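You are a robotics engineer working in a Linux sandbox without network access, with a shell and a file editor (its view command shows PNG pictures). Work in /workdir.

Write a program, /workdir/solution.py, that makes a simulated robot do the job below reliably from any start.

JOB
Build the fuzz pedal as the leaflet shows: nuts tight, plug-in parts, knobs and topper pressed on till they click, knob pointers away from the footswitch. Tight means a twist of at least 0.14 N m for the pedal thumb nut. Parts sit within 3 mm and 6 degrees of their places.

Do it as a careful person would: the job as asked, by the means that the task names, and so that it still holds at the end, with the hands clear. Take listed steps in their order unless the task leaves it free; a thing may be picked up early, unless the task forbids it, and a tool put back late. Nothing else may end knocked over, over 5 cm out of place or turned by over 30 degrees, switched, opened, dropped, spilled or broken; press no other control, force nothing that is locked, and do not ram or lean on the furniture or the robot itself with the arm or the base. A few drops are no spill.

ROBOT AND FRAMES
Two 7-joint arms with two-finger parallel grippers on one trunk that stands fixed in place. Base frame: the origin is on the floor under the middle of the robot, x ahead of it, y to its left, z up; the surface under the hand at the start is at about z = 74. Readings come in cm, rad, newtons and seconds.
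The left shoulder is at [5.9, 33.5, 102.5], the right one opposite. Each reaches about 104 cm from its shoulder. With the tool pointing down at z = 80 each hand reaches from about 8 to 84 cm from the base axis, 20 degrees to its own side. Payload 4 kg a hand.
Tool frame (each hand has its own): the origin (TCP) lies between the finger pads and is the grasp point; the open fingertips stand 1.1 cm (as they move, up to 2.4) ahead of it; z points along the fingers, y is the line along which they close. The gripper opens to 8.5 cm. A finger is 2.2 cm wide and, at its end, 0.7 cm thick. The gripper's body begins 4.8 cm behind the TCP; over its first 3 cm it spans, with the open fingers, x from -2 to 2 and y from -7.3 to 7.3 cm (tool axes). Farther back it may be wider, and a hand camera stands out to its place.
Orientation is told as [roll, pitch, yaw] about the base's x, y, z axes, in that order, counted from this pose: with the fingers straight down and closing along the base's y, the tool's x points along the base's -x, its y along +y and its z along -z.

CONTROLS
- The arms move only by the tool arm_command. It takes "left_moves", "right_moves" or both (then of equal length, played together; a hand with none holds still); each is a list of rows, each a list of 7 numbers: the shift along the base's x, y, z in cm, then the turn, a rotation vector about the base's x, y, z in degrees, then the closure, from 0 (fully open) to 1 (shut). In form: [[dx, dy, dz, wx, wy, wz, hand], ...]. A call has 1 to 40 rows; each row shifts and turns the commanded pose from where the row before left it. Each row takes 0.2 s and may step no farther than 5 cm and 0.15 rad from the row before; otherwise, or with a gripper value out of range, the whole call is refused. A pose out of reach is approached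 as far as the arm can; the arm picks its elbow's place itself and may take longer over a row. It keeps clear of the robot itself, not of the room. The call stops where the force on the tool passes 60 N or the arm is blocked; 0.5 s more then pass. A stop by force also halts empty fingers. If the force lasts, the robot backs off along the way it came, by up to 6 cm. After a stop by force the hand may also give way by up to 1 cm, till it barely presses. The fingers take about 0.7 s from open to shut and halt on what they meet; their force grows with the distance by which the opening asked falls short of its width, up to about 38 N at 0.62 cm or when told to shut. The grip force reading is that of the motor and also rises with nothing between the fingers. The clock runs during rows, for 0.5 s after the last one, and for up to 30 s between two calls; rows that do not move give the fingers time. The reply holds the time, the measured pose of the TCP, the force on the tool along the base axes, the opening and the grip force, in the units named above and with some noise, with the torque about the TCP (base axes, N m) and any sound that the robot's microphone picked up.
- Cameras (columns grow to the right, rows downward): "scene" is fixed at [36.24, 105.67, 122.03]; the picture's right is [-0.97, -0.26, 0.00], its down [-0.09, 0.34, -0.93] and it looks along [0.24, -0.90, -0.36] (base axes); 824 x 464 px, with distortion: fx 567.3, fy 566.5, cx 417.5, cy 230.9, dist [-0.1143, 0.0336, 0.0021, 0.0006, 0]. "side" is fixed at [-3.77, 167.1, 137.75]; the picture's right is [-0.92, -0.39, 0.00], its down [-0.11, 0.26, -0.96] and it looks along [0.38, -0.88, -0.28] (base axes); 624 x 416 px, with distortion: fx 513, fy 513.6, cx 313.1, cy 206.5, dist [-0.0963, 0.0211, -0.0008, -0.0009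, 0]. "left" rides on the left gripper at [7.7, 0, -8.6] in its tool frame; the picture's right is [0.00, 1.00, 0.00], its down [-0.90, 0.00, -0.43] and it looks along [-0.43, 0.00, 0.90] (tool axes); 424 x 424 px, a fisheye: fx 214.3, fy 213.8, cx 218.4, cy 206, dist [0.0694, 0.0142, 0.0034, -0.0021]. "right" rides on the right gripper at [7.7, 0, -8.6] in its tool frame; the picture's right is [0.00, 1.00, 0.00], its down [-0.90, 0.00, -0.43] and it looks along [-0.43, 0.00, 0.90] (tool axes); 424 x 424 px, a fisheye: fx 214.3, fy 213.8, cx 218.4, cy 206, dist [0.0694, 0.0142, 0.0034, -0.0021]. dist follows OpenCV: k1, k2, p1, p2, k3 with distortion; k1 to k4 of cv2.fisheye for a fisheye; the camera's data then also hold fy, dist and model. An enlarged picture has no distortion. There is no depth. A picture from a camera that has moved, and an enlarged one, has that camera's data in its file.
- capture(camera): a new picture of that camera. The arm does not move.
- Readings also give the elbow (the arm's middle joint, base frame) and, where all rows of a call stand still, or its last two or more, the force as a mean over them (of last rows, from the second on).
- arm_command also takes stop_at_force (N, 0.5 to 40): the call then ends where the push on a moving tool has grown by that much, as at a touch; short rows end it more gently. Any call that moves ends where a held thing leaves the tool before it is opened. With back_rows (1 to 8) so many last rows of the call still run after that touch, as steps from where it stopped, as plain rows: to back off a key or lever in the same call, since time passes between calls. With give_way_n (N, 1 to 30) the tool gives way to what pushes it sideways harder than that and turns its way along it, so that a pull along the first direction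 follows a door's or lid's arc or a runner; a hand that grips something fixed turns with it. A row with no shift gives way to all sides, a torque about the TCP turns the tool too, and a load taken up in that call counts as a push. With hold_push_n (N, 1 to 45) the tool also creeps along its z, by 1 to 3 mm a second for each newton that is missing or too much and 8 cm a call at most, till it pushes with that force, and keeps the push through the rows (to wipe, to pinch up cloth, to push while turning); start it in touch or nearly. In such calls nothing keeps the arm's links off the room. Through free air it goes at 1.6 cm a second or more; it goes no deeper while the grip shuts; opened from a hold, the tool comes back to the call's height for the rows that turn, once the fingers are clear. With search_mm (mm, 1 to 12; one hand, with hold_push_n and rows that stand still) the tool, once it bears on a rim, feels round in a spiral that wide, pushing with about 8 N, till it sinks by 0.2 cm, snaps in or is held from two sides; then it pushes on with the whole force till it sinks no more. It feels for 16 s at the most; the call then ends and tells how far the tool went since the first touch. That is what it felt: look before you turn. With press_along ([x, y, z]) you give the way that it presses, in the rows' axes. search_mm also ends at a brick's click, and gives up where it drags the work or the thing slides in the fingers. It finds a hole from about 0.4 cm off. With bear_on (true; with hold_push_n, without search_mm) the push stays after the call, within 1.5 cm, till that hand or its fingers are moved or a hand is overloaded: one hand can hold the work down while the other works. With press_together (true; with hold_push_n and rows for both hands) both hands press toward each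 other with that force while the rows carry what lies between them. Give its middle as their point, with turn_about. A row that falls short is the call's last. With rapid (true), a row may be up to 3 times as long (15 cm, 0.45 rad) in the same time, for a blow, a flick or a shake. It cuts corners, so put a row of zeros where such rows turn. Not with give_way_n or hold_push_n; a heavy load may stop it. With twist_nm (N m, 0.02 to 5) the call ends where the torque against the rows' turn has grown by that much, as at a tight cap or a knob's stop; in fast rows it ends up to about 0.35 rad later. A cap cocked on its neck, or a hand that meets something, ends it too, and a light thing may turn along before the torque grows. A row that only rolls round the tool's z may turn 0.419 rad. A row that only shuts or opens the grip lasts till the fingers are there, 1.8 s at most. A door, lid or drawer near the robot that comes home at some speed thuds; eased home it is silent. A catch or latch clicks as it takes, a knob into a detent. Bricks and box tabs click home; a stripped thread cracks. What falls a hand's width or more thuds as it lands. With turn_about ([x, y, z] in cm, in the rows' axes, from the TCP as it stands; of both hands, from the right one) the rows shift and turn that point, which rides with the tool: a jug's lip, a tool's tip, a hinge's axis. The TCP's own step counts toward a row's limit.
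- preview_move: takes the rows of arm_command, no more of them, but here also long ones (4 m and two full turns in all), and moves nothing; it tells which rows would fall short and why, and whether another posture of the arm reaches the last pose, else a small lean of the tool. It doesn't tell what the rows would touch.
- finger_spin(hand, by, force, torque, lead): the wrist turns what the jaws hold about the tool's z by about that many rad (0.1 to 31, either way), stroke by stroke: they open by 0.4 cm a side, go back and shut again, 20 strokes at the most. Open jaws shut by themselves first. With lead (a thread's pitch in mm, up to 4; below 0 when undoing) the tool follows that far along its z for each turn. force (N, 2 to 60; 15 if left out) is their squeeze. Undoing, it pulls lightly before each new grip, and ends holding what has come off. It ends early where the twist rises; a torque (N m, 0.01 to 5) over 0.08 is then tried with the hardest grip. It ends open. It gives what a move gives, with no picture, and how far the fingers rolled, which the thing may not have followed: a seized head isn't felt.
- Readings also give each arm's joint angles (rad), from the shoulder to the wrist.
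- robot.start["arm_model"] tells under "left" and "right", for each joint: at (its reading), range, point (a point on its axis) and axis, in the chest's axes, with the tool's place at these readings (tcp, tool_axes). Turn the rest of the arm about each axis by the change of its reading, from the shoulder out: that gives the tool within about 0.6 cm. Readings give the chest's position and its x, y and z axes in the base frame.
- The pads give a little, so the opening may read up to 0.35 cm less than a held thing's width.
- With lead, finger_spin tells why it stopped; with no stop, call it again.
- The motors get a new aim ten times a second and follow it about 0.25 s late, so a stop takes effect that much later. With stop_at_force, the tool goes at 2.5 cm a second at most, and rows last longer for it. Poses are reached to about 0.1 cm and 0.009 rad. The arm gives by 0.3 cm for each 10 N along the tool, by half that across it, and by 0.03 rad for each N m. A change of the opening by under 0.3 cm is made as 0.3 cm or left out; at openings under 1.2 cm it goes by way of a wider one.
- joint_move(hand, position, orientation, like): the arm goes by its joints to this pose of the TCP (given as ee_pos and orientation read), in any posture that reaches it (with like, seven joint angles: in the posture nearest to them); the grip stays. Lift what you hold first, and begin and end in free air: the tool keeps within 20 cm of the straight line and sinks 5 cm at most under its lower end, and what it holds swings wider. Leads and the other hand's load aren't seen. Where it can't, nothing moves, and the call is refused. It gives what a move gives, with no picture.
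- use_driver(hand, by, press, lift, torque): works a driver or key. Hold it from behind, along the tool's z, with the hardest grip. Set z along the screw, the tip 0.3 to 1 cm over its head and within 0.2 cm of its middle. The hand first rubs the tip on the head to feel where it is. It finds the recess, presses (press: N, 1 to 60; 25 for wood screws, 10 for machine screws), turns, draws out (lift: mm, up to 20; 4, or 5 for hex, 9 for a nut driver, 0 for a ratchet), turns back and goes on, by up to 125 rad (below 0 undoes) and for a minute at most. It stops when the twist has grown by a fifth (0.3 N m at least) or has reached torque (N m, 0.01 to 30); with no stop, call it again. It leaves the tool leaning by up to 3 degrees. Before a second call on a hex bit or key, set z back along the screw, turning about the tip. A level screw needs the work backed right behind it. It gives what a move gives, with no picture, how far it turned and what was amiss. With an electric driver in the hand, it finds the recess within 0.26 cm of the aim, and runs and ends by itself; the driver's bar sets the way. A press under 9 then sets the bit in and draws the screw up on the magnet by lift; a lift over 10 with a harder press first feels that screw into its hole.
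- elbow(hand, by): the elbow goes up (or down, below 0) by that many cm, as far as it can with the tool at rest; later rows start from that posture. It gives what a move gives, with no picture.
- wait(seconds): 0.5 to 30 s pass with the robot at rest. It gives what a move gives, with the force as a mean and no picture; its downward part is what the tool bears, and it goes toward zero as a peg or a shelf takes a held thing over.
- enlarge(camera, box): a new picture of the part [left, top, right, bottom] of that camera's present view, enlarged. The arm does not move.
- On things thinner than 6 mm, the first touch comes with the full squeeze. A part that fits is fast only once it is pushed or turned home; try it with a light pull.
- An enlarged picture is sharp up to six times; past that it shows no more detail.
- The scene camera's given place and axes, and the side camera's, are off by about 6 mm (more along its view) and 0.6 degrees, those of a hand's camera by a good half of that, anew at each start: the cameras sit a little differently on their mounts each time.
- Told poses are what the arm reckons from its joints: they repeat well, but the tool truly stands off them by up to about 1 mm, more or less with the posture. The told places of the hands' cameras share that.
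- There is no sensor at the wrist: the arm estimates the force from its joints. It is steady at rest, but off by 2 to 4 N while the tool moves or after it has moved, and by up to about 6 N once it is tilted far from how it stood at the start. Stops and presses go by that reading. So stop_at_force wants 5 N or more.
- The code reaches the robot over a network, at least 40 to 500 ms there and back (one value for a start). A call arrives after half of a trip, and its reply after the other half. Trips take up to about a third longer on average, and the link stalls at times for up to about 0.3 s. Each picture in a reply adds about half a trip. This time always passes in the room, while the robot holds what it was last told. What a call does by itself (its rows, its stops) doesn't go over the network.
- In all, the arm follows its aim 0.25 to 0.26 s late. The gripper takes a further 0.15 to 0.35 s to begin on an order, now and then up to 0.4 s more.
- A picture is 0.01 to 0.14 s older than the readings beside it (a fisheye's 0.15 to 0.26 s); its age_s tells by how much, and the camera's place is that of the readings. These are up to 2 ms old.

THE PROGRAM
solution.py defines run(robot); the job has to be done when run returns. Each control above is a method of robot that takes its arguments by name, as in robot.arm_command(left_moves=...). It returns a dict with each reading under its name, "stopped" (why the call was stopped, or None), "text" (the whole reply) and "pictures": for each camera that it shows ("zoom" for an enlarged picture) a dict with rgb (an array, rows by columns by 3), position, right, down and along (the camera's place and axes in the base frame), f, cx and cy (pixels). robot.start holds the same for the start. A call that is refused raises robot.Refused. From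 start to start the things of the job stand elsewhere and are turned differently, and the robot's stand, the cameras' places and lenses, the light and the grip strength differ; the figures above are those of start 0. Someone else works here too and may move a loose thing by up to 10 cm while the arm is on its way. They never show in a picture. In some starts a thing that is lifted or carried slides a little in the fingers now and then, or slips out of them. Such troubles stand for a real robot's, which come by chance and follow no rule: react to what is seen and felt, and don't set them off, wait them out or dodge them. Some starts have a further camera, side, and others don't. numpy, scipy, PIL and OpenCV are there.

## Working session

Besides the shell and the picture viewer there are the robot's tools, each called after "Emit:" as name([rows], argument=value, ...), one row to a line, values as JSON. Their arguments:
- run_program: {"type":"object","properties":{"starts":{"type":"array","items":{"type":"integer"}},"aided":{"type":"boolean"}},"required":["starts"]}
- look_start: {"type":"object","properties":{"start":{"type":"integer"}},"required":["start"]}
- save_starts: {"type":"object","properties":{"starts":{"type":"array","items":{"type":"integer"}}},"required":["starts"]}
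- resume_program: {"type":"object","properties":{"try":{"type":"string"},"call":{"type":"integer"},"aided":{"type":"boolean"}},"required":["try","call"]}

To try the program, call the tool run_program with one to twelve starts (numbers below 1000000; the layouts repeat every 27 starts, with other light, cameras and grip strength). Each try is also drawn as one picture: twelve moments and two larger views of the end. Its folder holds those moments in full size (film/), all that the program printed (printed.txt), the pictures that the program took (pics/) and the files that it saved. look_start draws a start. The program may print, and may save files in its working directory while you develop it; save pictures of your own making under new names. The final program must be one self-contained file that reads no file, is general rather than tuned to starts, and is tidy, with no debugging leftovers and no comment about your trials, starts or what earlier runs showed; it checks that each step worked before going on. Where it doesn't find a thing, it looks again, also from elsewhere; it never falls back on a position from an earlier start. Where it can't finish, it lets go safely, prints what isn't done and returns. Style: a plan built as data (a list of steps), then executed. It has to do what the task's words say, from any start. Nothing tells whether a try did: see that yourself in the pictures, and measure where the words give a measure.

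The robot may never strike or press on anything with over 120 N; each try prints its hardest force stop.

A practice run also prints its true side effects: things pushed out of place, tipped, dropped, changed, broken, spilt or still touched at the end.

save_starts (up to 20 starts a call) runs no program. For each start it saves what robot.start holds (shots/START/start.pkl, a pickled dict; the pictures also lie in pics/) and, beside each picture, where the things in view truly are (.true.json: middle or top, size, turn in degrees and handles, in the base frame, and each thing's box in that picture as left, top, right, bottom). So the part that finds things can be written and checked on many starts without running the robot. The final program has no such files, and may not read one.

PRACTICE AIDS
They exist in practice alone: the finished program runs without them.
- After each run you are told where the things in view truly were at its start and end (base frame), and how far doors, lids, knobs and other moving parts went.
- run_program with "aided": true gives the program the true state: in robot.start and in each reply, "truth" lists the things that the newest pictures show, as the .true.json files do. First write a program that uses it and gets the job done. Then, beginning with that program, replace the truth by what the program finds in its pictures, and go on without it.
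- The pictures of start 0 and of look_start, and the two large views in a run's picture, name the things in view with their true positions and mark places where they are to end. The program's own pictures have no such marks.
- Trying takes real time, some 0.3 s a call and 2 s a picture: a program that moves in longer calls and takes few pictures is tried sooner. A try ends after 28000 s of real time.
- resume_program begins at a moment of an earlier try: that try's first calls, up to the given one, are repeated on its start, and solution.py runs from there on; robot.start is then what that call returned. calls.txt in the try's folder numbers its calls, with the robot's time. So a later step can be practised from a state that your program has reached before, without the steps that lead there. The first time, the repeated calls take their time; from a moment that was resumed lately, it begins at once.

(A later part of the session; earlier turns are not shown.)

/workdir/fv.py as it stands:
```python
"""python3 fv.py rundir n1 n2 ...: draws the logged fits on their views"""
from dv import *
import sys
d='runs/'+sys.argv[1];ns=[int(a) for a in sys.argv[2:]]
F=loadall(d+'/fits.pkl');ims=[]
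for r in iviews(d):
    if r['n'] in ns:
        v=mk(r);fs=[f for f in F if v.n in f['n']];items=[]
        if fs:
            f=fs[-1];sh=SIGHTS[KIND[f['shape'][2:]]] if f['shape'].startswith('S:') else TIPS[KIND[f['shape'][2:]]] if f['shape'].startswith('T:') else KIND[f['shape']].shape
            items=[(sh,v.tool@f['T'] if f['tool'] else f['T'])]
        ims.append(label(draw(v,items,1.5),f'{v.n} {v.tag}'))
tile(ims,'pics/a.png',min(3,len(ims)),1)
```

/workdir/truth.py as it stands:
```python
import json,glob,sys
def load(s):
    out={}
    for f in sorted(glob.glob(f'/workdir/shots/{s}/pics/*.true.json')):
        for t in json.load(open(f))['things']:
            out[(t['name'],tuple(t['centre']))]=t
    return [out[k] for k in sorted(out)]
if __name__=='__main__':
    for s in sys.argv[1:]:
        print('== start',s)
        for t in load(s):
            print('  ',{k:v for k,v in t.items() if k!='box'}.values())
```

Emit:
run_program(starts=[0,1,3,4,5], aided=true)

```text
start 0: the program ran to its end; ended at 1621 s after 576 calls; force stops 0; side effects: none; picture: runs/023_start0/film.png
truly, at the start (base frame, cm): pedal base middle [72.5, -2.5, 78.3], turned -90.0 degrees; board spacer middle [66.3, 46.9, 74.6], turned -177.0 degrees; board spacer middle [53.7, 34.3, 75.7], turned -49.0 degrees; board spacer middle [55.1, 27.9, 75.7], turned 88.0 degrees; board spacer middle [51.0, 14.1, 74.6], turned -90.0 degrees; fuzz circuit board middle [74.0, 14.5, 78.3], turned -90.0 degrees; block battery middle [59.7, -29.0, 75.9], turned -149.0 degrees; pedal wall frame middle [73.5, -20.0, 77.1], turned -90.0 degrees; pedal face plate middle [74.0, 30.5, 77.3], turned -90.0 degrees; germanium transistor middle [52.9, 7.0, 75.6], turned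 87.0 degrees; germanium transistor middle [52.1, -11.1, 74.5], turned 64.0 degrees; clipping module middle [55.2, -6.5, 75.7], turned 18.0 degrees; pedal thumb nut middle [61.2, 8.9, 75.7], turned 140.0 degrees; pedal thumb nut middle [60.0, -15.0, 75.7], turned -41.0 degrees; pedal thumb nut middle [57.8, -0.7, 75.7], turned 170.0 degrees; pedal thumb nut middle [53.4, -1.9, 75.7], turned 151.0 degrees
truly, at the end (base frame, cm): pedal base middle [62.3, -1.0, 78.3], turned -90.0 degrees; board spacer middle [55.3, -6.1, 76.8], turned -147.0 degrees; board spacer middle [55.4, 4.0, 76.8], turned 124.0 degrees; board spacer middle [69.3, -6.0, 76.8], turned 124.0 degrees; board spacer middle [69.3, 3.9, 76.8], turned 158.0 degrees; fuzz circuit board middle [62.4, -1.1, 79.7], turned -90.0 degrees; block battery middle [59.8, -1.1, 78.5], turned -91.0 degrees; pedal wall frame middle [62.3, -1.1, 78.2], turned -90.0 degrees; pedal face plate middle [62.3, -1.1, 81.4], turned -90.0 degrees; germanium transistor middle [63.0, -5.3, 78.5], turned -139.0 degrees; clipping module middle [63.0, -1.0, 78.6], turned 90.0 degrees; pedal thumb nut middle [55.4, 4.0, 81.1], turned 101.0 degrees; pedal thumb nut middle [69.3, -6.1, 81.1], turned -138.0 degrees; pedal thumb nut middle [55.3, -6.0, 81.1], turned -91.0 degrees; pedal thumb nut middle [69.4, 3.9, 81.4], turned -56.0 degrees; pedal knob middle [84.9, -25.1, 76.0], turned -64.0 degrees
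Trying to screw the thumb nut: the thumb nut is no longer where it was.
TIME CAP

start 1: the program ran to its end; ended at 1629 s after 549 calls; force stops 0; side effects: none; picture: runs/023_start1/film.png
truly, at the start (base frame, cm): pedal base middle [72.5, -12.5, 78.3], turned -90.0 degrees; board spacer middle [72.5, 37.9, 74.6], turned 140.0 degrees; board spacer middle [59.3, 33.1, 74.6], turned -89.0 degrees; board spacer middle [54.3, 18.2, 75.7], turned -134.0 degrees; board spacer middle [53.9, -7.5, 75.7], turned 99.0 degrees; fuzz circuit board middle [74.0, 4.5, 78.3], turned -90.0 degrees; block battery middle [82.8, -45.6, 75.9], turned -105.0 degrees; pedal wall frame middle [73.5, -30.0, 77.1], turned -90.0 degrees; pedal face plate middle [74.0, 20.5, 77.3], turned -90.0 degrees; germanium transistor middle [56.5, -4.0, 75.6], turned 19.0 degrees; germanium transistor middle [54.6, -34.2, 75.6], turned -17.0 degrees; clipping module middle [51.7, -24.2, 75.1], turned 146.0 degrees; pedal thumb nut middle [59.2, 7.7, 75.7], turned 26.0 degrees; pedal thumb nut middle [60.6, -12.1, 75.7], turned -37.0 degrees; pedal thumb nut middle [56.2, 12.8, 75.7], turned 131.0 degrees; pedal thumb nut middle [53.2, 0.6, 75.7], turned -53.0 degrees
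truly, at the end (base frame, cm): pedal base middle [63.2, -12.7, 78.3], turned -91.0 degrees; board spacer middle [56.2, -17.6, 76.8], turned 171.0 degrees; board spacer middle [56.3, -7.6, 76.8], turned -103.0 degrees; board spacer middle [70.1, -17.8, 76.8], turned 77.0 degrees; board spacer middle [70.2, -7.7, 76.8], turned 148.0 degrees; fuzz circuit board middle [63.1, -12.7, 79.7], turned -91.0 degrees; block battery middle [60.6, -12.6, 78.5], turned -91.0 degrees; pedal wall frame middle [63.1, -12.8, 78.2], turned -91.0 degrees; pedal face plate middle [63.2, -12.7, 81.4], turned -91.0 degrees; germanium transistor middle [63.8, -8.5, 78.6], turned 89.0 degrees; germanium transistor middle [63.7, -16.9, 78.6], turned -103.0 degrees; clipping module middle [63.7, -12.8, 78.6], turned 89.0 degrees; pedal thumb nut middle [70.1, -17.8, 81.1], turned 15.0 degrees; pedal thumb nut middle [56.1, -17.6, 81.1], turned 21.0 degrees; pedal thumb nut middle [56.2, 12.8, 75.7], turned 131.0 degrees; pedal thumb nut middle [56.3, -7.6, 81.1], turned -129.0 degrees
Trying to press the transistor: the transistor does not click home.
Trying to screw the thumb nut: the thumb nut did not come up: stopped in row 3 (right hand): the held thing left the tool; the commanded pose is now the measured one.
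TIME CAP

start 3: the program ran to its end; ended at 474 s after 253 calls; force stops 0; side effects: none; picture: runs/023_start3/film.png
truly, at the start (base frame, cm): pedal base middle [72.5, -7.5, 78.3], turned -90.0 degrees; board spacer middle [55.3, 31.3, 75.7], turned 115.0 degrees; board spacer middle [58.5, 34.0, 74.6], turned 81.0 degrees; board spacer middle [54.8, 20.2, 75.7], turned 116.0 degrees; board spacer middle [55.9, 14.6, 75.7], turned -94.0 degrees; fuzz circuit board middle [74.0, 9.5, 78.3], turned -90.0 degrees; block battery middle [60.8, -30.4, 75.9], turned 26.0 degrees; pedal wall frame middle [73.5, -25.0, 77.1], turned -90.0 degrees; pedal face plate middle [74.0, 25.5, 77.3], turned -90.0 degrees; germanium transistor middle [60.4, 15.7, 75.6], turned -40.0 degrees; germanium transistor middle [61.8, -2.5, 75.6], turned 102.0 degrees; clipping module middle [62.0, 4.3, 75.7], turned -107.0 degrees; pedal thumb nut middle [52.0, 13.6, 74.6], turned 25.0 degrees; pedal thumb nut middle [61.6, 11.4, 75.7], turned 23.0 degrees; pedal thumb nut middle [50.2, 5.4, 74.6], turned 22.0 degrees; pedal thumb nut middle [57.8, 2.7, 75.7], turned -73.0 degrees
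truly, at the end (base frame, cm): pedal base middle [72.5, -7.5, 78.3], turned -90.0 degrees; board spacer middle [65.5, -2.6, 76.8], turned -145.0 degrees; board spacer middle [62.5, 7.7, 75.7], turned -24.0 degrees; board spacer middle [79.6, -12.5, 76.8], turned 51.0 degrees; board spacer middle [79.5, -2.5, 76.8], turned -39.0 degrees; fuzz circuit board middle [74.0, 9.5, 78.3], turned -90.0 degrees; block battery middle [60.8, -30.4, 75.9], turned 26.0 degrees; pedal wall frame middle [73.5, -25.0, 77.1], turned -90.0 degrees; pedal face plate middle [74.0, 25.5, 77.3], turned -90.0 degrees; germanium transistor middle [60.4, 15.7, 75.6], turned -7.0 degrees; germanium transistor middle [61.9, -2.5, 75.6], turned 68.0 degrees; clipping module middle [62.0, 4.3, 75.7], turned -107.0 degrees; pedal thumb nut middle [52.0, 13.6, 74.6], turned 25.0 degrees; pedal thumb nut middle [61.6, 11.4, 75.7], turned 23.0 degrees; pedal thumb nut middle [50.2, 5.4, 74.6], turned 22.0 degrees; pedal thumb nut middle [57.8, 2.7, 75.7], turned -73.0 degrees
Trying to lay the spacer: the left hand was stopped on its way: stopped in row 11 (left hand): the held thing left the tool; the commanded pose is now the measured one.
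Trying to lay the spacer: the left hand was stopped on its way: stopped in row 15 (left hand): the held thing left the tool; the commanded pose is now the measured one.
FAILED 4 lay the spacer

start 4: the program ran to its end; ended at 994 s after 468 calls; force stops 0; side effects: none; picture: runs/023_start4/film.png
truly, at the start (base frame, cm): pedal base middle [72.5, 2.5, 78.3], turned -90.0 degrees; board spacer middle [63.2, 35.8, 75.7], turned 135.0 degrees; board spacer middle [63.7, 48.7, 74.6], turned -109.0 degrees; board spacer middle [59.1, 30.6, 75.7], turned 175.0 degrees; board spacer middle [62.6, 15.2, 75.7], turned 50.0 degrees; fuzz circuit board middle [74.0, 19.5, 78.3], turned -90.0 degrees; block battery middle [76.7, -28.6, 75.9], turned -98.0 degrees; pedal wall frame middle [73.5, -15.0, 77.1], turned -90.0 degrees; pedal face plate middle [74.0, 35.5, 77.3], turned -90.0 degrees; germanium transistor middle [58.6, -3.3, 75.6], turned -47.0 degrees; germanium transistor middle [53.0, 6.8, 75.6], turned -51.0 degrees; clipping module middle [51.9, -7.8, 74.7], turned 89.0 degrees; pedal thumb nut middle [63.2, 21.2, 75.7], turned 35.0 degrees; pedal thumb nut middle [57.3, 4.2, 75.7], turned 7.0 degrees; pedal thumb nut middle [53.1, 0.8, 75.7], turned 44.0 degrees; pedal thumb nut middle [57.3, 8.7, 75.7], turned -144.0 degrees
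truly, at the end (base frame, cm): pedal base middle [69.6, 1.8, 78.3], turned -106.0 degrees; board spacer middle [64.3, 8.5, 76.8], turned 10.0 degrees; board spacer middle [61.5, -1.1, 76.8], turned 76.0 degrees; board spacer middle [74.9, -4.9, 76.8], turned 83.0 degrees; board spacer middle [77.7, 4.6, 76.8], turned 1.0 degrees; fuzz circuit board middle [69.5, 1.4, 82.7], turned -106.0 degrees; block battery middle [76.7, -28.6, 75.9], turned -98.0 degrees; pedal wall frame middle [73.5, -15.0, 77.1], turned -90.0 degrees; pedal face plate middle [74.0, 35.5, 77.3], turned -90.0 degrees; germanium transistor middle [58.6, -3.3, 75.6], turned -47.0 degrees; germanium transistor middle [53.0, 6.8, 75.6], turned -51.0 degrees; clipping module middle [52.2, -7.7, 74.8], turned 90.0 degrees; pedal thumb nut middle [63.2, 21.2, 75.7], turned 35.0 degrees; pedal thumb nut middle [57.3, 4.2, 75.7], turned 7.0 degrees; pedal thumb nut middle [53.1, 0.8, 75.7], turned 44.0 degrees; pedal thumb nut middle [57.3, 8.7, 75.7], turned -144.0 degrees
Trying to press the module: the module does not click home.
Trying to press the module: the pedal is no longer where it was.
FAILED 6 press the module
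Trying to press the transistor: the pedal is not to be seen.
Trying to press the transistor: the pedal is not to be seen.
FAILED 7 press the transistor
Trying to press the transistor: the pedal is not to be seen.
Trying to press the transistor: the pedal is not to be seen.
FAILED 8 press the transistor
Trying to lay the battery: the pedal is not to be seen.
Trying to lay the battery: the pedal is not to be seen.
FAILED 9 lay the battery
Trying to lay the wall frame: the pedal is not to be seen.
Trying to lay the wall frame: the pedal is not to be seen.
FAILED 10 lay the wall frame

start 5: the program ran to its end; ended at 509 s after 221 calls; force stops 0; side effects: none; picture: runs/023_start5/film.png
truly, at the start (base frame, cm): pedal base middle [72.5, -2.5, 78.3], turned -90.0 degrees; board spacer middle [57.7, 39.5, 74.6], turned -180.0 degrees; board spacer middle [54.6, 43.5, 74.6], turned -109.0 degrees; board spacer middle [57.5, 24.9, 75.7], turned -90.0 degrees; board spacer middle [54.8, 14.5, 75.7], turned 128.0 degrees; fuzz circuit board middle [74.0, 14.5, 78.3], turned -90.0 degrees; block battery middle [53.4, -6.8, 75.9], turned 38.0 degrees; pedal wall frame middle [73.5, -20.0, 77.1], turned -90.0 degrees; pedal face plate middle [74.0, 30.5, 77.3], turned -90.0 degrees; germanium transistor middle [61.6, -24.7, 75.6], turned 80.0 degrees; germanium transistor middle [59.9, -12.9, 75.6], turned 5.0 degrees; clipping module middle [51.3, -25.4, 74.9], turned -113.0 degrees; pedal thumb nut middle [53.2, 20.8, 75.7], turned -21.0 degrees; pedal thumb nut middle [61.3, -17.6, 75.7], turned -87.0 degrees; pedal thumb nut middle [53.2, -19.1, 75.7], turned -106.0 degrees; pedal thumb nut middle [53.4, 9.3, 75.7], turned 112.0 degrees
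truly, at the end (base frame, cm): pedal base middle [72.5, -2.5, 78.3], turned -90.0 degrees; board spacer middle [65.5, 2.5, 76.8], turned 159.0 degrees; board spacer middle [60.2, 48.0, 74.6], turned -109.0 degrees; board spacer middle [79.5, -7.6, 76.8], turned -120.0 degrees; board spacer middle [79.5, 2.5, 76.8], turned 104.0 degrees; fuzz circuit board middle [74.0, 14.5, 78.3], turned -90.0 degrees; block battery middle [53.4, -6.8, 75.9], turned 38.0 degrees; pedal wall frame middle [73.5, -20.0, 77.1], turned -90.0 degrees; pedal face plate middle [74.0, 30.5, 77.3], turned -90.0 degrees; germanium transistor middle [61.6, -24.7, 75.6], turned 87.0 degrees; germanium transistor middle [60.0, -13.0, 75.6], turned -34.0 degrees; clipping module middle [51.3, -25.4, 74.9], turned -113.0 degrees; pedal thumb nut middle [53.2, 20.8, 75.7], turned -21.0 degrees; pedal thumb nut middle [61.3, -17.6, 75.7], turned -87.0 degrees; pedal thumb nut middle [53.2, -19.1, 75.7], turned -106.0 degrees; pedal thumb nut middle [53.4, 9.3, 75.7], turned 112.0 degrees
Trying to lay the spacer: the spacer is no longer where it was.
Trying to lay the spacer: there is no way to take hold of the spacer.
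FAILED 4 lay the spacer
```

```bash
cd /workdir; for s in 0 1 3 4 5; do echo "#### $s"; grep -E "^(==|STATE|STOCK|PICK|!!|   T)" runs/023_start$s/dev.txt | grep -v "pedal base" | grep -v "^==" | cut -c1-150 | awk '!/^   T/'; done
```

```text
#### 0
STATE 1 call 14 real 17 cpu 1
STOCK call 136 lacking []
STATE S136 call 136 real 286 cpu 61
PICK spacer [50.926 14.011 74.696] t90 r c5.3 180/-50>0/40 (0.30,0.00) w1.40 -> [79.488  2.412 77.441] t0
STATE 2 call 158 real 349 cpu 62
PICK spacer [55.072 27.824 75.696] t180 r c2.0 30/20>58/20 (-0.60,0.30) w1.40 -> [79.596 -7.476 77.427] t180
STATE 3 call 176 real 389 cpu 65
PICK spacer [53.684 34.206 75.696] t180 l c1.3 105/0>-75/0 (0.00,0.45) w1.40 -> [65.498  2.44  77.366] t180
STATE 4 call 196 real 433 cpu 68
PICK spacer [66.334 46.833 74.596] t180 l c1.5 -75/10>-39/10 (-0.75,0.45) w1.40 -> [65.437 -7.595 77.298] t180
STATE 5 call 216 real 462 cpu 70
PICK circuit board [73.992 14.383 74.79 ] t0 l c1.0 0/10>0/10 (0.00,0.15) w1.80 -> [72.429 -2.588 76.169] t0
STATE 6 call 237 real 503 cpu 71
PICK module [55.382 -6.739 75.686] t90 r c5.3 -71/-45>0/45 (0.15,-0.30) w2.20 -> [73.078 -2.553 78.778] t0
STATE 7 call 264 real 602 cpu 73
PICK transistor [53.076  6.937 75.606] t90 r c0.0 -3/0>-105/0 (0.00,0.30) w0.95 -> [ 63.5   -33.5    75.756] t90
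PICK transistor [ 63.417 -33.499  75.606] t90 r c6.4 -105/-55>-30/35 (0.60,0.00) w0.95 -> [73.256  1.736 78.848] t0
STATE 8 call 305 real 733 cpu 82
PICK transistor [ 52.088 -11.313  74.506] t90 l c3.4 0/0>-125/0 (0.45,0.30) w1.81 -> [59.    24.    75.756] t90
PICK transistor [58.977 23.871 75.606] t90 l c7.1 120/-50>30/40 (0.60,0.00) w0.95 -> [73.143 -6.642 78.842] t0
STATE 9 call 348 real 853 cpu 93
PICK battery [ 59.774 -28.979  75.911] t0 r c2.1 -59/5>0/5 (-0.30,0.00) w4.80 -> [69.852 -2.531 78.464] t0
STATE 10 call 369 real 889 cpu 94
PICK wall frame [ 73.597 -19.943  75.044] t0 r c0.7 0/15>0/15 (0.00,0.60) w0.25 -> [72.586 -2.436 76.298] t0
STATE 11 call 389 real 930 cpu 96
PICK face plate [74.029 30.389 72.15 ] t1 l c0.5 -90/15>-90/15 (0.00,1.05) w0.70 -> [72.604 -2.452 76.283] t0
STATE 12 call 411 real 999 cpu 97
PICK thumb nut [57.864 -0.664 75.696] t0 r c0.3 30/0>135/0 (0.00,0.45) w2.07 -> [65.468 -7.577 81.025] t0
STATE 13 call 437 real 1528 cpu 100
PICK thumb nut [61.109  8.828 75.696] t0 l c0.3 0/0>-30/0 (0.00,0.45) w2.07 -> [65.487  2.451 81.109] t0
STATE 14 call 463 real 2035 cpu 103
PICK thumb nut [53.465 -1.866 75.696] t0 l c0.2 15/0>-88/0 (0.00,0.60) w2.07 -> [59.    24.    75.846] t0
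PICK thumb nut [ 60.078 -14.982  75.696] t0 r c1.0 0/0>-90/0 (0.00,0.45) w2.07 -> [69.388 -6.044 81.104] t0
STATE 15 call 519 real 2742 cpu 116
PICK thumb nut [59.011 23.939 75.696] t0 l c1.2 -75/0>-135/0 (0.00,0.45) w2.07 -> [69.299  3.963 81.099] t0
!! Trying to screw the thumb nut: the thumb nut is no longer where it was.
STOCK call 556 lacking []
STATE S556 call 556 real 2806 cpu 125
PICK thumb nut [56.296 17.357 75.696] t0 l c1.2 -105/0>83/0 (0.00,0.45) w2.07 -> [69.299  3.963 81.099] t0
!! TIME CAP
#### 1
STATE 1 call 14 real 19 cpu 1
STOCK call 141 lacking []
STATE S141 call 141 real 321 cpu 60
PICK spacer [53.965 -7.546 75.701] t0 r c1.7 0/20>39/20 (-0.60,0.30) w1.40 -> [79.59  -7.627 77.515] t0
STATE 2 call 160 real 367 cpu 63
PICK spacer [54.303 18.151 75.701] t0 r c2.0 120/25>-30/25 (-0.75,0.30) w1.40 -> [ 79.621 -17.559  77.513] t0
STATE 3 call 179 real 420 cpu 66
PICK spacer [59.322 33.068 74.601] t0 l c1.5 -45/10>-60/10 (-0.75,0.45) w1.40 -> [65.598 -7.539 77.512] t0
STATE 4 call 202 real 468 cpu 68
PICK spacer [72.547 37.817 74.601] t0 l c1.6 -45/20>-15/20 (-0.75,0.30) w1.40 -> [ 65.508 -17.614  77.49 ] t0
STATE 5 call 222 real 505 cpu 70
PICK circuit board [74.042  4.406 74.821] t0 r c1.0 0/10>0/10 (0.00,0.15) w1.80 -> [ 72.493 -12.583  76.303] t0
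STATE 6 call 242 real 553 cpu 72
PICK module [ 51.917 -24.044  75.152] t76 l c7.5 56/-27>0/44 (0.30,-0.30) w2.20 -> [ 73.196 -12.557  78.833] t0
STATE 7 call 268 real 658 cpu 78
PICK transistor [56.706 -4.28  75.611] t90 l c0.0 -71/0>90/0 (0.00,0.30) w0.95 -> [59.    22.    75.761] t90
PICK transistor [58.989 21.889 75.611] t90 l c6.4 90/-55>-75/35 (0.60,0.00) w0.95 -> [73.082 -8.293 78.798] t0
STATE 8 call 312 real 807 cpu 87
PICK transistor [ 54.765 -34.021  75.611] t90 r c0.0 73/0>-91/0 (0.30,0.30) w0.95 -> [ 59.5   -38.5    75.761] t90
PICK transistor [ 59.593 -38.573  75.611] t90 r c6.4 -91/-55>60/35 (0.60,0.00) w0.95 -> [ 73.03  -16.669  78.799] t0
!! Trying to press the transistor: the transistor does not click home.
PICK transistor [ 59.602 -38.961  75.611] t90 r c6.4 -90/-55>60/35 (0.60,0.00) w0.95 -> [ 73.226 -16.807  78.795] t0
STATE 9 call 391 real 1181 cpu 101
PICK battery [ 82.814 -45.724  75.916] t0 r c2.5 -15/15>-1/15 (-0.15,-0.15) w4.80 -> [ 69.861 -12.636  78.462] t0
STATE 10 call 413 real 1228 cpu 103
PICK wall frame [ 73.575 -30.1    75.043] t0 r c0.6 0/15>-1/15 (0.30,1.05) w0.25 -> [ 72.461 -12.682  76.253] t0
STATE 11 call 433 real 1268 cpu 104
PICK face plate [74.088 20.438 72.012] t0 l c0.9 -90/14>-91/14 (0.00,1.05) w0.70 -> [ 72.449 -12.692  76.264] t0
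STATE 12 call 454 real 1315 cpu 106
PICK thumb nut [ 60.681 -12.164  75.701] t0 r c0.3 0/0>-51/0 (0.00,0.45) w2.07 -> [ 65.294 -17.569  81.014] t0
!! Trying to screw the thumb nut: the thumb nut did not come up: stopped in row 3 (right hand): the held thing left the tool; the commanded pose is no
PICK thumb nut [ 60.783 -12.219  75.701] t0 r c0.3 0/0>54/0 (0.00,0.45) w2.07 -> [ 65.294 -17.569  81.014] t0
STATE 13 call 493 real 1872 cpu 112
PICK thumb nut [53.255  0.575 75.701] t0 r c0.3 90/0>39/0 (0.00,0.45) w2.07 -> [65.6   -7.621 81.09 ] t0
STATE 14 call 517 real 2416 cpu 115
PICK thumb nut [59.187  7.633 75.701] t0 r c0.3 120/0>120/0 (0.00,0.45) w2.07 -> [ 70.14  -17.902  81.056] t0
!! TIME CAP
#### 3
STATE 1 call 14 real 18 cpu 1
STOCK call 139 lacking []
STATE S139 call 139 real 298 cpu 63
PICK spacer [55.985 14.586 75.696] t180 r c2.0 -30/25>30/25 (-0.75,0.30) w1.40 -> [79.54  -2.441 77.344] t180
STATE 2 call 157 real 341 cpu 65
PICK spacer [54.893 20.201 75.696] t180 r c1.5 75/15>13/15 (-0.60,0.30) w1.40 -> [ 79.508 -12.5    77.335] t180
STATE 3 call 177 real 387 cpu 68
PICK spacer [55.392 31.32  75.696] t0 l c1.4 -105/5>-2/5 (-0.30,0.45) w1.40 -> [65.488 -2.521 77.293] t0
STATE 4 call 198 real 442 cpu 71
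PICK spacer [58.576 34.013 74.596] t180 l c1.6 90/15>-75/15 (-0.75,0.30) w1.40 -> [ 65.589 -12.529  77.258] t180
!! Trying to lay the spacer: the left hand was stopped on its way: stopped in row 11 (left hand): the held thing left the tool; the commanded pose is 
STOCK call 241 lacking []
STATE S241 call 241 real 510 cpu 83
PICK spacer [59.634 24.509 75.796] t90 l c5.1 82/-55>-1/35 (0.45,0.00) w1.40 -> [ 65.577 -12.47   77.368] t180
!! Trying to lay the spacer: the left hand was stopped on its way: stopped in row 15 (left hand): the held thing left the tool; the commanded pose is 
STATE 5 call 249 real 528 cpu 84
!! FAILED 4 lay the spacer
#### 4
STATE 1 call 14 real 21 cpu 1
STOCK call 138 lacking []
STATE S138 call 138 real 341 cpu 70
PICK spacer [62.576 15.233 75.693] t180 l c1.6 0/20>-34/20 (-0.75,0.30) w1.40 -> [79.463  7.599 77.28 ] t180
STATE 2 call 158 real 392 cpu 73
PICK spacer [59.06  30.624 75.693] t180 l c1.8 60/25>-15/25 (-0.75,0.30) w1.40 -> [79.547 -2.417 77.231] t180
STATE 3 call 179 real 449 cpu 75
PICK spacer [63.163 35.825 75.693] t0 l c1.3 15/0>-88/0 (0.00,0.45) w1.40 -> [65.491  7.542 77.214] t0
STATE 4 call 198 real 494 cpu 78
PICK spacer [63.616 48.783 74.593] t180 l c1.4 75/5>-84/5 (-0.45,0.45) w1.40 -> [65.541 -2.48  77.215] t180
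STATE 5 call 217 real 532 cpu 80
PICK circuit board [73.947 19.537 74.786] t0 l c1.0 0/5>0/5 (0.00,0.60) w1.80 -> [72.488  2.555 76.118] t0
STATE 6 call 238 real 587 cpu 82
PICK module [52.106 -7.827 74.803] t47 l c1.8 180/-10>0/37 (-0.60,0.30) w2.20 -> [73.044  2.564 78.74 ] t0
!! Trying to press the module: the module does not click home.
PICK module [52.307 -7.475 74.975] t26 l c2.8 0/10>0/36 (0.30,-0.15) w2.20 -> [73.024  2.493 78.75 ] t0
!! Trying to press the module: the pedal is no longer where it was.
STATE 7 call 279 real 731 cpu 91
!! FAILED 6 press the module
!! Trying to press the transistor: the pedal is not to be seen.
!! Trying to press the transistor: the pedal is not to be seen.
STATE 8 call 334 real 834 cpu 112
!! FAILED 7 press the transistor
!! Trying to press the transistor: the pedal is not to be seen.
!! Trying to press the transistor: the pedal is not to be seen.
STATE 9 call 378 real 904 cpu 126
!! FAILED 8 press the transistor
!! Trying to lay the battery: the pedal is not to be seen.
!! Trying to lay the battery: the pedal is not to be seen.
STATE 10 call 422 real 987 cpu 140
!! FAILED 9 lay the battery
!! Trying to lay the wall frame: the pedal is not to be seen.
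!! Trying to lay the wall frame: the pedal is not to be seen.
STATE 11 call 466 real 1073 cpu 155
!! FAILED 10 lay the wall frame
#### 5
STATE 1 call 14 real 20 cpu 1
STOCK call 157 lacking []
STATE S157 call 157 real 426 cpu 104
PICK spacer [54.849 14.415 75.692] t180 l c1.8 30/25>0/25 (-0.75,0.30) w1.40 -> [79.628  2.408 77.358] t180
STATE 2 call 177 real 460 cpu 106
PICK spacer [57.563 24.805 75.692] t180 r c1.6 30/20>-2/20 (-0.75,0.30) w1.40 -> [79.47  -7.607 77.332] t180
STATE 3 call 197 real 499 cpu 109
PICK spacer [57.769 39.452 74.692] t90 l c5.3 90/-50>0/40 (0.30,0.00) w1.40 -> [65.46   2.494 77.295] t0
STATE 4 call 217 real 539 cpu 112
PICK spacer [54.678 43.495 74.592] t180 l c1.5 0/10>-30/10 (-0.45,0.30) w1.40 -> [65.422 -7.634 77.245] t180
!! Trying to lay the spacer: the spacer is no longer where it was.
!! Trying to lay the spacer: there is no way to take hold of the spacer.
STATE 5 call 219 real 548 cpu 116
!! FAILED 4 lay the spacer
```

```bash
cd /workdir && awk '/== step 6/,/== step 7/' runs/023_start4/dev.txt | cut -c1-190; grep -E "rec .*module" runs/023_start4/dev.txt; python3 truth.py 4 | grep -i modul; awk '/== step 4/,0' runs/023_start5/dev.txt | cut -c1-190
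```

```text
== step 6 press the module
PICK module [52.106 -7.827 74.803] t47 l c1.8 180/-10>0/37 (-0.60,0.30) w2.20 -> [73.044  2.564 78.74 ] t0
  239 t528 travel<hover l [51.14 -7.84 80.78] F [ 0.   0.9 -0.4] w 3.21 
  240 fit confirm module 0.54 n120 d [0.133 0.076 0.   ] r [ 0.   0.  -0.2] at [52.239 -7.751 74.804]
  241 t530 steady<take_hold l [51.3  -7.79 78.97] F [0.  1.8 0.2] w 3.21 
  242 t532 steady<take_hold l [51.27 -7.72 78.96] F [-0.1  1.4  0.3] w 3.21 
  243 t534 descend<take_hold l [51.3  -7.7  76.76] F [0.6 2.1 0. ] w 3.21 
  244 t536 set_opening<take_hold l [51.28 -7.69 76.71] F [ 0.6  1.8 -0.1] w 2.2 
  245 t537 pick_up<_rpick l [51.24 -7.67 79.3 ] F [ 0.9  0.9 -1.7] w 2.2 
  246 t545 travel<sight_seat l [70.    2.58 85.97] F [-0.3  1.1 -1.4] w 2.2 
  248 fit sight_pedal S:circuit board 0.84 n737 d [-0.021 -0.073  0.01 ] r [-0.   0.   0.1] at [72.423  2.491 76.14 ]
  249 fit look_at_load module 0.73 n40 d [ 0.005 -0.    -0.014] r [-0.   0.1  0. ] at [-0.611 -0.     2.031]
  250 t548 line_up<press l [72.22  2.53 85.96] F [-0.1  1.3 -1.3] w 2.2 
  251 t551 descend<line_up l [72.2   2.45 82.34] F [0.3 1.3 0.3] w 2.2 
  252 t553 steady<line_up l [72.19  2.5  81.6 ] F [ 0.9  2.  -0.7] w 2.2 
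  253 t555 steady<line_up l [72.3  2.5 81.6] F [-0.1  1.1 -0.7] w 2.2 
  254 t556 descend<work_in l [72.34  2.49 80.7 ] F [-0.3  1.   0.8] w 2.2 
  255 t558 press<perform l [72.44  2.48 80.65] F [-3.5  3.  14.1] w 2.2 
  256 t560 press<perform l [72.43  2.47 80.64] F [-8.6  5.8 25.3] w 2.2 
  257 t562 press<perform l [72.43  2.46 80.63] F [-13.6   7.9  35.3] w 2.2 
  258 t564 press<perform l [72.46  2.48 80.55] F [-18.4  10.2  44.9] w 2.2 
!! Trying to press the module: the module does not click home.
  259 t572 travel<set_down l [51.15 -7.63 77.16] F [-0.6  1.  -1.9] w 2.2 
  260 fit look_at_load module 0.50 n40 d [ 0.038 -0.     0.029] r [ 0.1 -0.4 -0.1] at [-0.573 -0.     2.06 ]
  260 fit look_at_load module 0.65 n60 d [-0.053  0.     0.003] r [ 0.   0.1 -0.1] at [-0.304  0.     1.493]
  261 t574 set_down<free_hands l [51.72 -7.77 77.84] F [ 1.   0.6 -1.1] w 2.2 
  262 t575 descend<set_down l [51.71 -7.8  77.4 ] F [-0.1  0.6  0.5] w 2.2 stopped in row 3 (left hand): FORCE
  263 t577 set_opening<let_go l [51.72 -7.7  77.42] F [ 0.6  0.4 -0.5] w 2.95 
  264 t578 let_go<set_down l [51.73 -7.66 79.91] F [ 0.2  0.3 -1.4] w 2.95 
  265 t585 travel<pictures l [50.61  2.17 85.66] F [ 0.5  0.9 -0.5] w 2.95 
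  267 t588 travel<pictures l [42.07 -7.4  85.63] F [ 1.6  2.3 -0.6] w 2.95 
  269 t592 travel<pictures l [53.  -8.5 85.6] F [ 0.7  1.8 -0.3] w 2.95 
  266 rec [52.2 -7.8] module 0.71 t26; 6.8s
PICK module [52.307 -7.475 74.975] t26 l c2.8 0/10>0/36 (0.30,-0.15) w2.20 -> [73.024  2.493 78.75 ] t0
  271 t603 travel<hover l [51.56 -7.46 81.45] F [ 1.2  2.2 -0.7] w 3.28 
  272 fit confirm module 0.56 n120 d [-0.031 -0.047  0.   ] r [ 0. -0.  0.] at [52.276 -7.523 74.975]
  273 t606 steady<take_hold l [51.57 -7.54 79.62] F [ 0.5  0.3 -0.1] w 3.28 
  274 t607 descend<take_hold l [51.53 -7.53 77.42] F [ 1.9  0.7 -0.7] w 3.28 
  275 t609 set_opening<take_hold l [51.54 -7.53 77.46] F [ 1.8  0.8 -0.7] w 2.2 
  276 t611 pick_up<_rpick l [51.56 -7.54 79.91] F [ 0.2  0.6 -1. ] w 2.2 
  277 t614 travel<sight_seat l [69.12  2.47 85.94] F [-0.5  1.9 -0.9] w 2.2 
  279 fit sight_pedal S:circuit board 0.12 n704 d [-0.283 -0.078 -0.003] r [ 0.  -0.   1.8] at [72.141  2.414 76.136]
!! Trying to press the module: the pedal is no longer where it was.
   T pedal base [69.6, 1.8, 78.3] -106.0 0
   T clipping module [70.8, 2.4, 83.9] 90.0 3
STATE 7 call 279 real 731 cpu 91
!! FAILED 6 press the module
== step 7 press the transistor
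  101 rec [52.2 -7.2] module 0.76 t47; red knob 0.55 t91; 12.2s
  266 rec [52.2 -7.8] module 0.71 t26; 6.8s
  287 rec [52.3 -7.5] module 0.76 t25; 6.3s
   dict_values(['clipping module', [51.9, -7.8, 74.7], [2.2, 1.2, 1.8], 89.0, 43, [73.6, 75.8]])
== step 4 lay the spacer
PICK spacer [54.678 43.495 74.592] t180 l c1.5 0/10>-30/10 (-0.45,0.30) w1.40 -> [65.422 -7.634 77.245] t180
  218 t503 travel<hover l [54.69 43.47 80.81] F [-2.3 -0.8 -0.5] w 2.4 
  219 fit confirm spacer 0.02 n102 d [ 0.037  0.012 -0.   ] r [-0.  0.  0.] at [54.716 43.507 74.592]
!! Trying to lay the spacer: the spacer is no longer where it was.
!! Trying to lay the spacer: there is no way to take hold of the spacer.
   T pedal base [72.5, -2.5, 78.3] -90.0 0
   T board spacer [65.5, 2.5, 76.8] 159.0 0
   T board spacer [79.5, -7.6, 76.8] -120.0 0
   T board spacer [79.5, 2.5, 76.8] 104.0 0
STATE 5 call 219 real 548 cpu 116
!! FAILED 4 lay the spacer
  220 t507 withdraw<dev_run l [ 45.58  45.44 100.5 ] F [ 0.3 -1.1 -0.7] w 2.4 
  221 t509 withdraw<dev_run r [ 45.66 -45.56 100.35] F [ 1.1  1.4 -0.1] w 2.12 
```

```bash
cd /workdir && awk '/== step 7/,/== step 9/' runs/023_start1/dev.txt | grep -vE "pictures<|set_opening" | cut -c1-170
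```

```text
== step 7 press the transistor
PICK transistor [56.706 -4.28  75.611] t90 l c0.0 -71/0>90/0 (0.00,0.30) w0.95 -> [59.    22.    75.761] t90
  269 t559 travel<hover l [56.7  -4.34 81.75] F [-0.4 -0.4 -0.8] w 1.95 
  270 fit confirm transistor 0.66 n141 d [-0.097 -0.05  -0.   ] r [-0.  -0.  -0.3] at [56.609 -4.329 75.611]
  271 t562 steady<take_hold l [56.6  -4.42 80.02] F [-0.9  0.8  1.3] w 1.95 
  272 t563 descend<take_hold l [56.63 -4.44 77.79] F [-0.2  1.5  0.4] w 1.95 
  274 t566 pick_up<_rpick l [56.63 -4.43 80.31] F [ 0.7 -0.6 -0.7] w 0.91 
  275 t573 travel<set_down l [59.03 22.02 81.93] F [-0.2  0.9  0.6] w 0.91 
  276 fit look_at_load transistor 0.63 n67 d [-0.034  0.002  0.   ] r [-0.  -2.1  0. ] at [-0.149  0.002  2.189]
  277 t574 set_down<fetch l [59.06 21.92 79.52] F [-0.3  0.5  0.3] w 0.91 
  278 t576 descend<set_down l [58.98 21.93 77.78] F [1.  0.5 0.9] w 0.91 
  280 t579 let_go<set_down l [59.02 21.89 80.3 ] F [0.4 0.  0.1] w 1.6 
  281 t584 travel<pictures l [52.73 29.63 85.7 ] F [-1.3  1.3  0.7] w 1.6 
  283 t587 travel<pictures l [50.   17.29 85.73] F [0.3 0.4 0.8] w 1.6 
  285 t590 travel<pictures l [60.14 21.56 85.68] F [ 0.4 -1.   0.4] w 1.6 
  282 rec [59. 22.] transistor 0.66 t88; 2.0s
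PICK transistor [58.989 21.889 75.611] t90 l c6.4 90/-55>-75/35 (0.60,0.00) w0.95 -> [73.082 -8.293 78.798] t0
  287 t599 travel<hover l [59.03 23.45 81.52] F [-1.1  2.   1.6] w 1.92 
  288 fit confirm transistor 0.75 n138 d [-0.007  0.026 -0.   ] r [0.  0.  0.6] at [58.982 21.915 75.611]
  289 t602 steady<take_hold l [58.99 23.44 79.73] F [0.1 1.3 0.3] w 1.92 
  290 t604 steady<take_hold l [58.99 23.6  79.66] F [-0.6  1.4 -0.4] w 1.92 
  291 t605 descend<take_hold l [58.97 23.62 77.52] F [ 0.5  2.  -0.4] w 1.92 
  293 t608 pick_up<_rpick l [58.98 23.59 80.02] F [-0.2  0.7 -1.9] w 0.91 
  294 t617 travel<sight_seat l [68.4   3.75 88.03] F [ 1.1  1.9 -0.7] w 0.91 
  295 t622 travel<sight_seat l [72.19 -4.44 85.77] F [ 0.1  1.3 -1.9] w 0.91 
  297 fit sight_pedal S:circuit board 0.83 n878 d [-0.062  0.022  0.003] r [-0. -0.  0.] at [ 72.425 -12.471  76.24 ]
  298 fit look_at_load transistor 0.73 n100 d [ 0.037  0.003 -0.013] r [-0.   2.5 -0. ] at [0.615 0.003 2.474]
  299 t625 line_up<press l [72.78 -6.56 85.9 ] F [ 0.1  0.3 -1.1] w 0.91 
  300 t627 descend<line_up l [72.74 -6.63 82.23] F [ 0.1  1.2 -0.8] w 0.91 
  301 t629 steady<line_up l [72.76 -6.65 81.39] F [ 0.1  0.7 -0.8] w 0.91 
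  302 t631 steady<line_up l [72.59 -6.44 81.47] F [1.3 1.5 0. ] w 0.91 
  303 t633 steady<line_up l [72.54 -6.53 81.48] F [0.8 0.7 0. ] w 0.91 
  304 t634 descend<work_in l [72.65 -6.59 81.03] F [-0.8  2.9  4.2] w 0.91 
  305 t638 wiggle<work_in l [72.67 -6.63 80.9 ] F [-2.4  2.2  7. ] w 0.91 
  306 t639 descend<work_in l [72.67 -6.62 80.88] F [-4.   3.4  9.9] w 0.91 
  307 t643 wiggle<work_in l [72.68 -6.6  80.86] F [-0.7  1.5  6.3] w 0.91 
  308 t645 press<perform l [72.74 -6.65 80.56] F [-3.8  2.6 14.9] w 0.91 heard: snap
  310 t648 let_go<press l [72.61 -6.55 81.74] F [-0.6  1.5 -0.3] w 1.6 
  311 t650 check_seated<press l [72.57 -6.5  84.21] F [ 0.9  0.6 -0.6] w 1.6 
  312 fit check_seated transistor 0.58 n132 d [ 0.069 -0.128 -0.002] r [-0.  0.  0.] at [73.088 -8.398 78.797]
   T pedal base [72.5, -12.5, 78.3] -90.0 0
   T germanium transistor [73.2, -8.4, 78.6] 90.0 5
STATE 8 call 312 real 807 cpu 87
== step 8 press the transistor
PICK transistor [ 54.765 -34.021  75.611] t90 r c0.0 73/0>-91/0 (0.30,0.30) w0.95 -> [ 59.5   -38.5    75.761] t90
  313 t660 travel<hover l [ 46.03  45.65 100.43] F [-0.8 -0.2 -0.2] w 1.6 
  314 t665 travel<hover r [ 54.72 -34.24  81.64] F [-0.3  0.5  2. ] w 1.92 
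  315 fit confirm transistor 0.71 n141 d [ 0.033  0.007 -0.   ] r [-0.   0.   0.4] at [ 54.798 -34.014  75.611]
  316 t667 steady<take_hold r [ 54.78 -34.3   79.85] F [-0.3  0.3  1.5] w 1.92 
  317 t669 descend<take_hold r [ 54.73 -34.28  77.58] F [-0.6  1.   1.9] w 1.92 
  319 t672 pick_up<_rpick r [ 54.74 -34.35  80.18] F [-0.3  1.  -0.2] w 0.91 
  320 t678 travel<set_down r [ 59.51 -38.33  81.73] F [-0.3  1.2  1.4] w 0.91 
  321 fit look_at_load transistor 0.68 n66 d [-0.047  0.004  0.05 ] r [0.  1.1 0. ] at [0.272 0.004 2.138]
  322 t680 set_down<fetch r [ 59.56 -38.41  79.31] F [-0.5  0.2 -0.5] w 0.91 
  323 t681 descend<set_down r [ 59.57 -38.33  77.72] F [-1.6  0.3  4. ] w 0.91 
  325 t684 let_go<set_down r [ 59.49 -38.41  80.09] F [-0.3  0.8 -1.4] w 1.6 
  326 t689 travel<pictures r [ 51.71 -31.5   85.18] F [-1.6  0.   1.7] w 1.6 
  328 t692 travel<pictures r [ 50.54 -44.    85.19] F [-0.9  0.7  0.8] w 1.6 
  330 t695 travel<pictures r [ 60.08 -38.55  85.15] F [-1.2  0.   0.9] w 1.6 
  327 rec [ 59.5 -38.5] transistor 0.64 t91; 2.0s
PICK transistor [ 59.593 -38.573  75.611] t90 r c6.4 -91/-55>60/35 (0.60,0.00) w0.95 -> [ 73.03  -16.669  78.799] t0
  332 t704 travel<hover r [ 59.55 -40.2   81.34] F [1.4 2.7 2.8] w 1.92 
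  333 fit confirm transistor 0.67 n137 d [-0.037 -0.114 -0.001] r [-0.   0.   0.7] at [ 59.556 -38.687  75.61 ]
  334 t706 steady<take_hold r [ 59.54 -40.34  79.58] F [1.9 1.3 2.2] w 1.92 
  335 t708 descend<take_hold r [ 59.55 -40.35  77.43] F [2.1 1.6 2.9] w 1.92 
  337 t711 pick_up<_rpick r [ 59.57 -40.36  79.87] F [ 1.   0.6 -1.6] w 0.91 
  338 t720 travel<sight_seat r [ 68.92 -23.75  87.87] F [-0.7  0.6  0.1] w 0.91 
  339 t723 travel<sight_seat r [ 71.   -20.12  85.6 ] F [-0.9  2.3  0.6] w 0.91 
  341 fit sight_pedal S:circuit board 0.82 n859 d [ 0.221 -0.135 -0.005] r [-0.  -0.  -0.3] at [ 72.645 -12.605  76.234]
  342 fit look_at_load transistor 0.72 n69 d [0.037 0.01  0.005] r [-0.1  3.2 -0. ] at [0.581 0.01  2.41 ]
  343 t726 line_up<press r [ 72.42 -18.3   85.71] F [1.1 0.5 1.2] w 0.91 
  344 t729 descend<line_up r [ 72.38 -18.29  82.1 ] F [0.7 1.2 1.3] w 0.91 
  345 t730 steady<line_up r [ 72.37 -18.29  81.34] F [0.1 1.5 2.3] w 0.91 
  346 t732 descend<work_in r [ 72.37 -18.32  81.1 ] F [0.9 0.9 2.2] w 0.91 stopped in row 2 (right hand): FORCE
  347 t736 wiggle<work_in r [ 72.39 -18.27  81.09] F [-1.4  0.7  7.2] w 0.91 
  348 t737 descend<work_in r [ 72.41 -18.24  80.94] F [-2.1  0.2 12.1] w 0.91 
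  349 t741 wiggle<work_in r [ 72.43 -18.26  80.94] F [0.  1.7 5.9] w 0.91 
  350 t743 press<perform r [ 72.54 -18.09  80.8 ] F [-3.7  1.6 14.5] w 0.91 
  351 t745 press<perform r [ 72.58 -18.01  80.38] F [-4.7  1.7 24.1] w 0.91 
  352 t747 press<perform r [ 72.58 -18.02  80.33] F [-9.4  0.5 34.9] w 0.91 
  353 t749 press<perform r [ 72.53 -18.    80.25] F [-16.2  -1.4  45.2] w 0.96 
!! Trying to press the transistor: the transistor does not click home.
  354 t756 travel<set_down r [ 59.54 -40.31  78.3 ] F [2.2 1.6 0.7] w 0.91 
  355 fit look_at_load transistor 0.60 n68 d [-0.013 -0.008 -0.009] r [ 0.1 -2.3  0. ] at [0.568 0.002 2.401]
  356 t757 set_down<free_hands r [ 59.56 -40.35  79.09] F [1.5 2.6 0.1] w 0.91 
  357 t759 descend<set_down r [ 59.53 -40.37  77.34] F [2.2 2.3 1.7] w 0.91 
  359 t761 let_go<set_down r [ 59.53 -40.39  79.86] F [ 1.7  2.5 -1.9] w 1.6 
  360 t768 travel<pictures r [ 51.76 -31.52  85.26] F [0.  0.9 0.4] w 1.6 
  362 t771 travel<pictures r [ 50.58 -43.98  85.26] F [-0.9  1.1  2.2] w 1.6 
  364 t774 travel<pictures r [ 60.06 -38.65  85.3 ] F [-0.9  0.2  1.1] w 1.6 
  361 rec [ 59.6 -38.7] transistor 0.60 t91; 2.1s
PICK transistor [ 59.602 -38.961  75.611] t90 r c6.4 -90/-55>60/35 (0.60,0.00) w0.95 -> [ 73.226 -16.807  78.795] t0
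  366 t783 travel<hover r [ 59.67 -40.54  81.52] F [2.2 1.1 1.5] w 1.92 
  367 fit confirm transistor 0.65 n137 d [-0.017 -0.133 -0.001] r [-0.   0.   0.2] at [ 59.585 -39.094  75.61 ]
  368 t786 steady<take_hold r [ 59.6  -40.67  79.7 ] F [3.2 1.3 1.9] w 1.92 
  369 t788 steady<take_hold r [ 59.59 -40.82  79.75] F [1.6 2.  2.6] w 1.92 
  370 t789 descend<take_hold r [ 59.61 -40.83  77.52] F [2.7 2.5 1.4] w 1.92 
  372 t792 pick_up<_rpick r [ 59.56 -40.8   80.  ] F [ 1.8  0.8 -0.9] w 0.91 
  373 t801 travel<sight_seat r [ 68.91 -23.79  87.99] F [ 0.8 -0.4 -0.3] w 0.91 
  374 t804 travel<sight_seat r [ 71.01 -20.07  85.79] F [ 0.4  1.8 -0.1] w 0.91 
  376 fit sight_pedal S:circuit board 0.83 n865 d [-0.183 -0.08   0.017] r [-0.  -0.  -0.8] at [ 72.461 -12.684  76.251]
  377 fit look_at_load transistor 0.78 n70 d [-0.013  0.015  0.045] r [-0.1  1.  -0.1] at [0.546 0.015 2.535]
  378 t807 line_up<press r [ 71.89 -18.2   85.94] F [0.2 1.  1.1] w 0.91 
  379 t810 descend<line_up r [ 71.9  -18.24  82.27] F [0.5 2.  2.3] w 0.91 
  380 t812 steady<line_up r [ 71.92 -18.26  81.52] F [1.3 1.1 2.3] w 0.91 
  381 t814 steady<line_up r [ 72.02 -18.47  81.49] F [1.5 1.7 1.8] w 0.91 
  382 t815 descend<work_in r [ 72.08 -18.49  81.09] F [0.9 1.2 2.3] w 0.91 stopped in row 2 (right hand): FORCE
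  383 t819 wiggle<work_in r [ 72.09 -18.5   81.07] F [0.9 0.2 5.9] w 0.91 
  384 t820 descend<work_in r [ 72.11 -18.48  80.96] F [-1.3 -0.6  9.8] w 0.91 
  385 t824 wiggle<work_in r [ 72.06 -18.51  80.95] F [1.  1.4 6.1] w 0.91 
  386 t826 press<perform r [ 72.16 -18.44  80.81] F [-1.2  0.5 13.6] w 0.91 
  387 t828 press<perform r [ 72.21 -18.45  80.22] F [-5.5  0.  23. ] w 0.91 heard: snap
  389 t831 let_go<press r [ 71.93 -18.39  81.03] F [ 1.   2.1 -0.5] w 1.6 
  390 t833 check_seated<press r [ 72.01 -18.48  83.57] F [ 1.1  0.2 -0.2] w 1.6 
  391 fit check_seated transistor 0.72 n100 d [ 0.005 -0.024 -0.009] r [-0. -0.  0.] at [ 72.987 -16.919  78.803]
   T pedal base [72.4, -12.6, 78.3] -91.0 0
   T germanium transistor [73.1, -8.5, 78.6] 89.0 2
   T germanium transistor [72.9, -16.8, 78.6] -103.0 1
STATE 9 call 391 real 1181 cpu 101
== step 9 lay the battery
```

```bash
cd /workdir && python3 fv.py 023_start4 240 248 249 260 279 278
```

```text
(no output)
```

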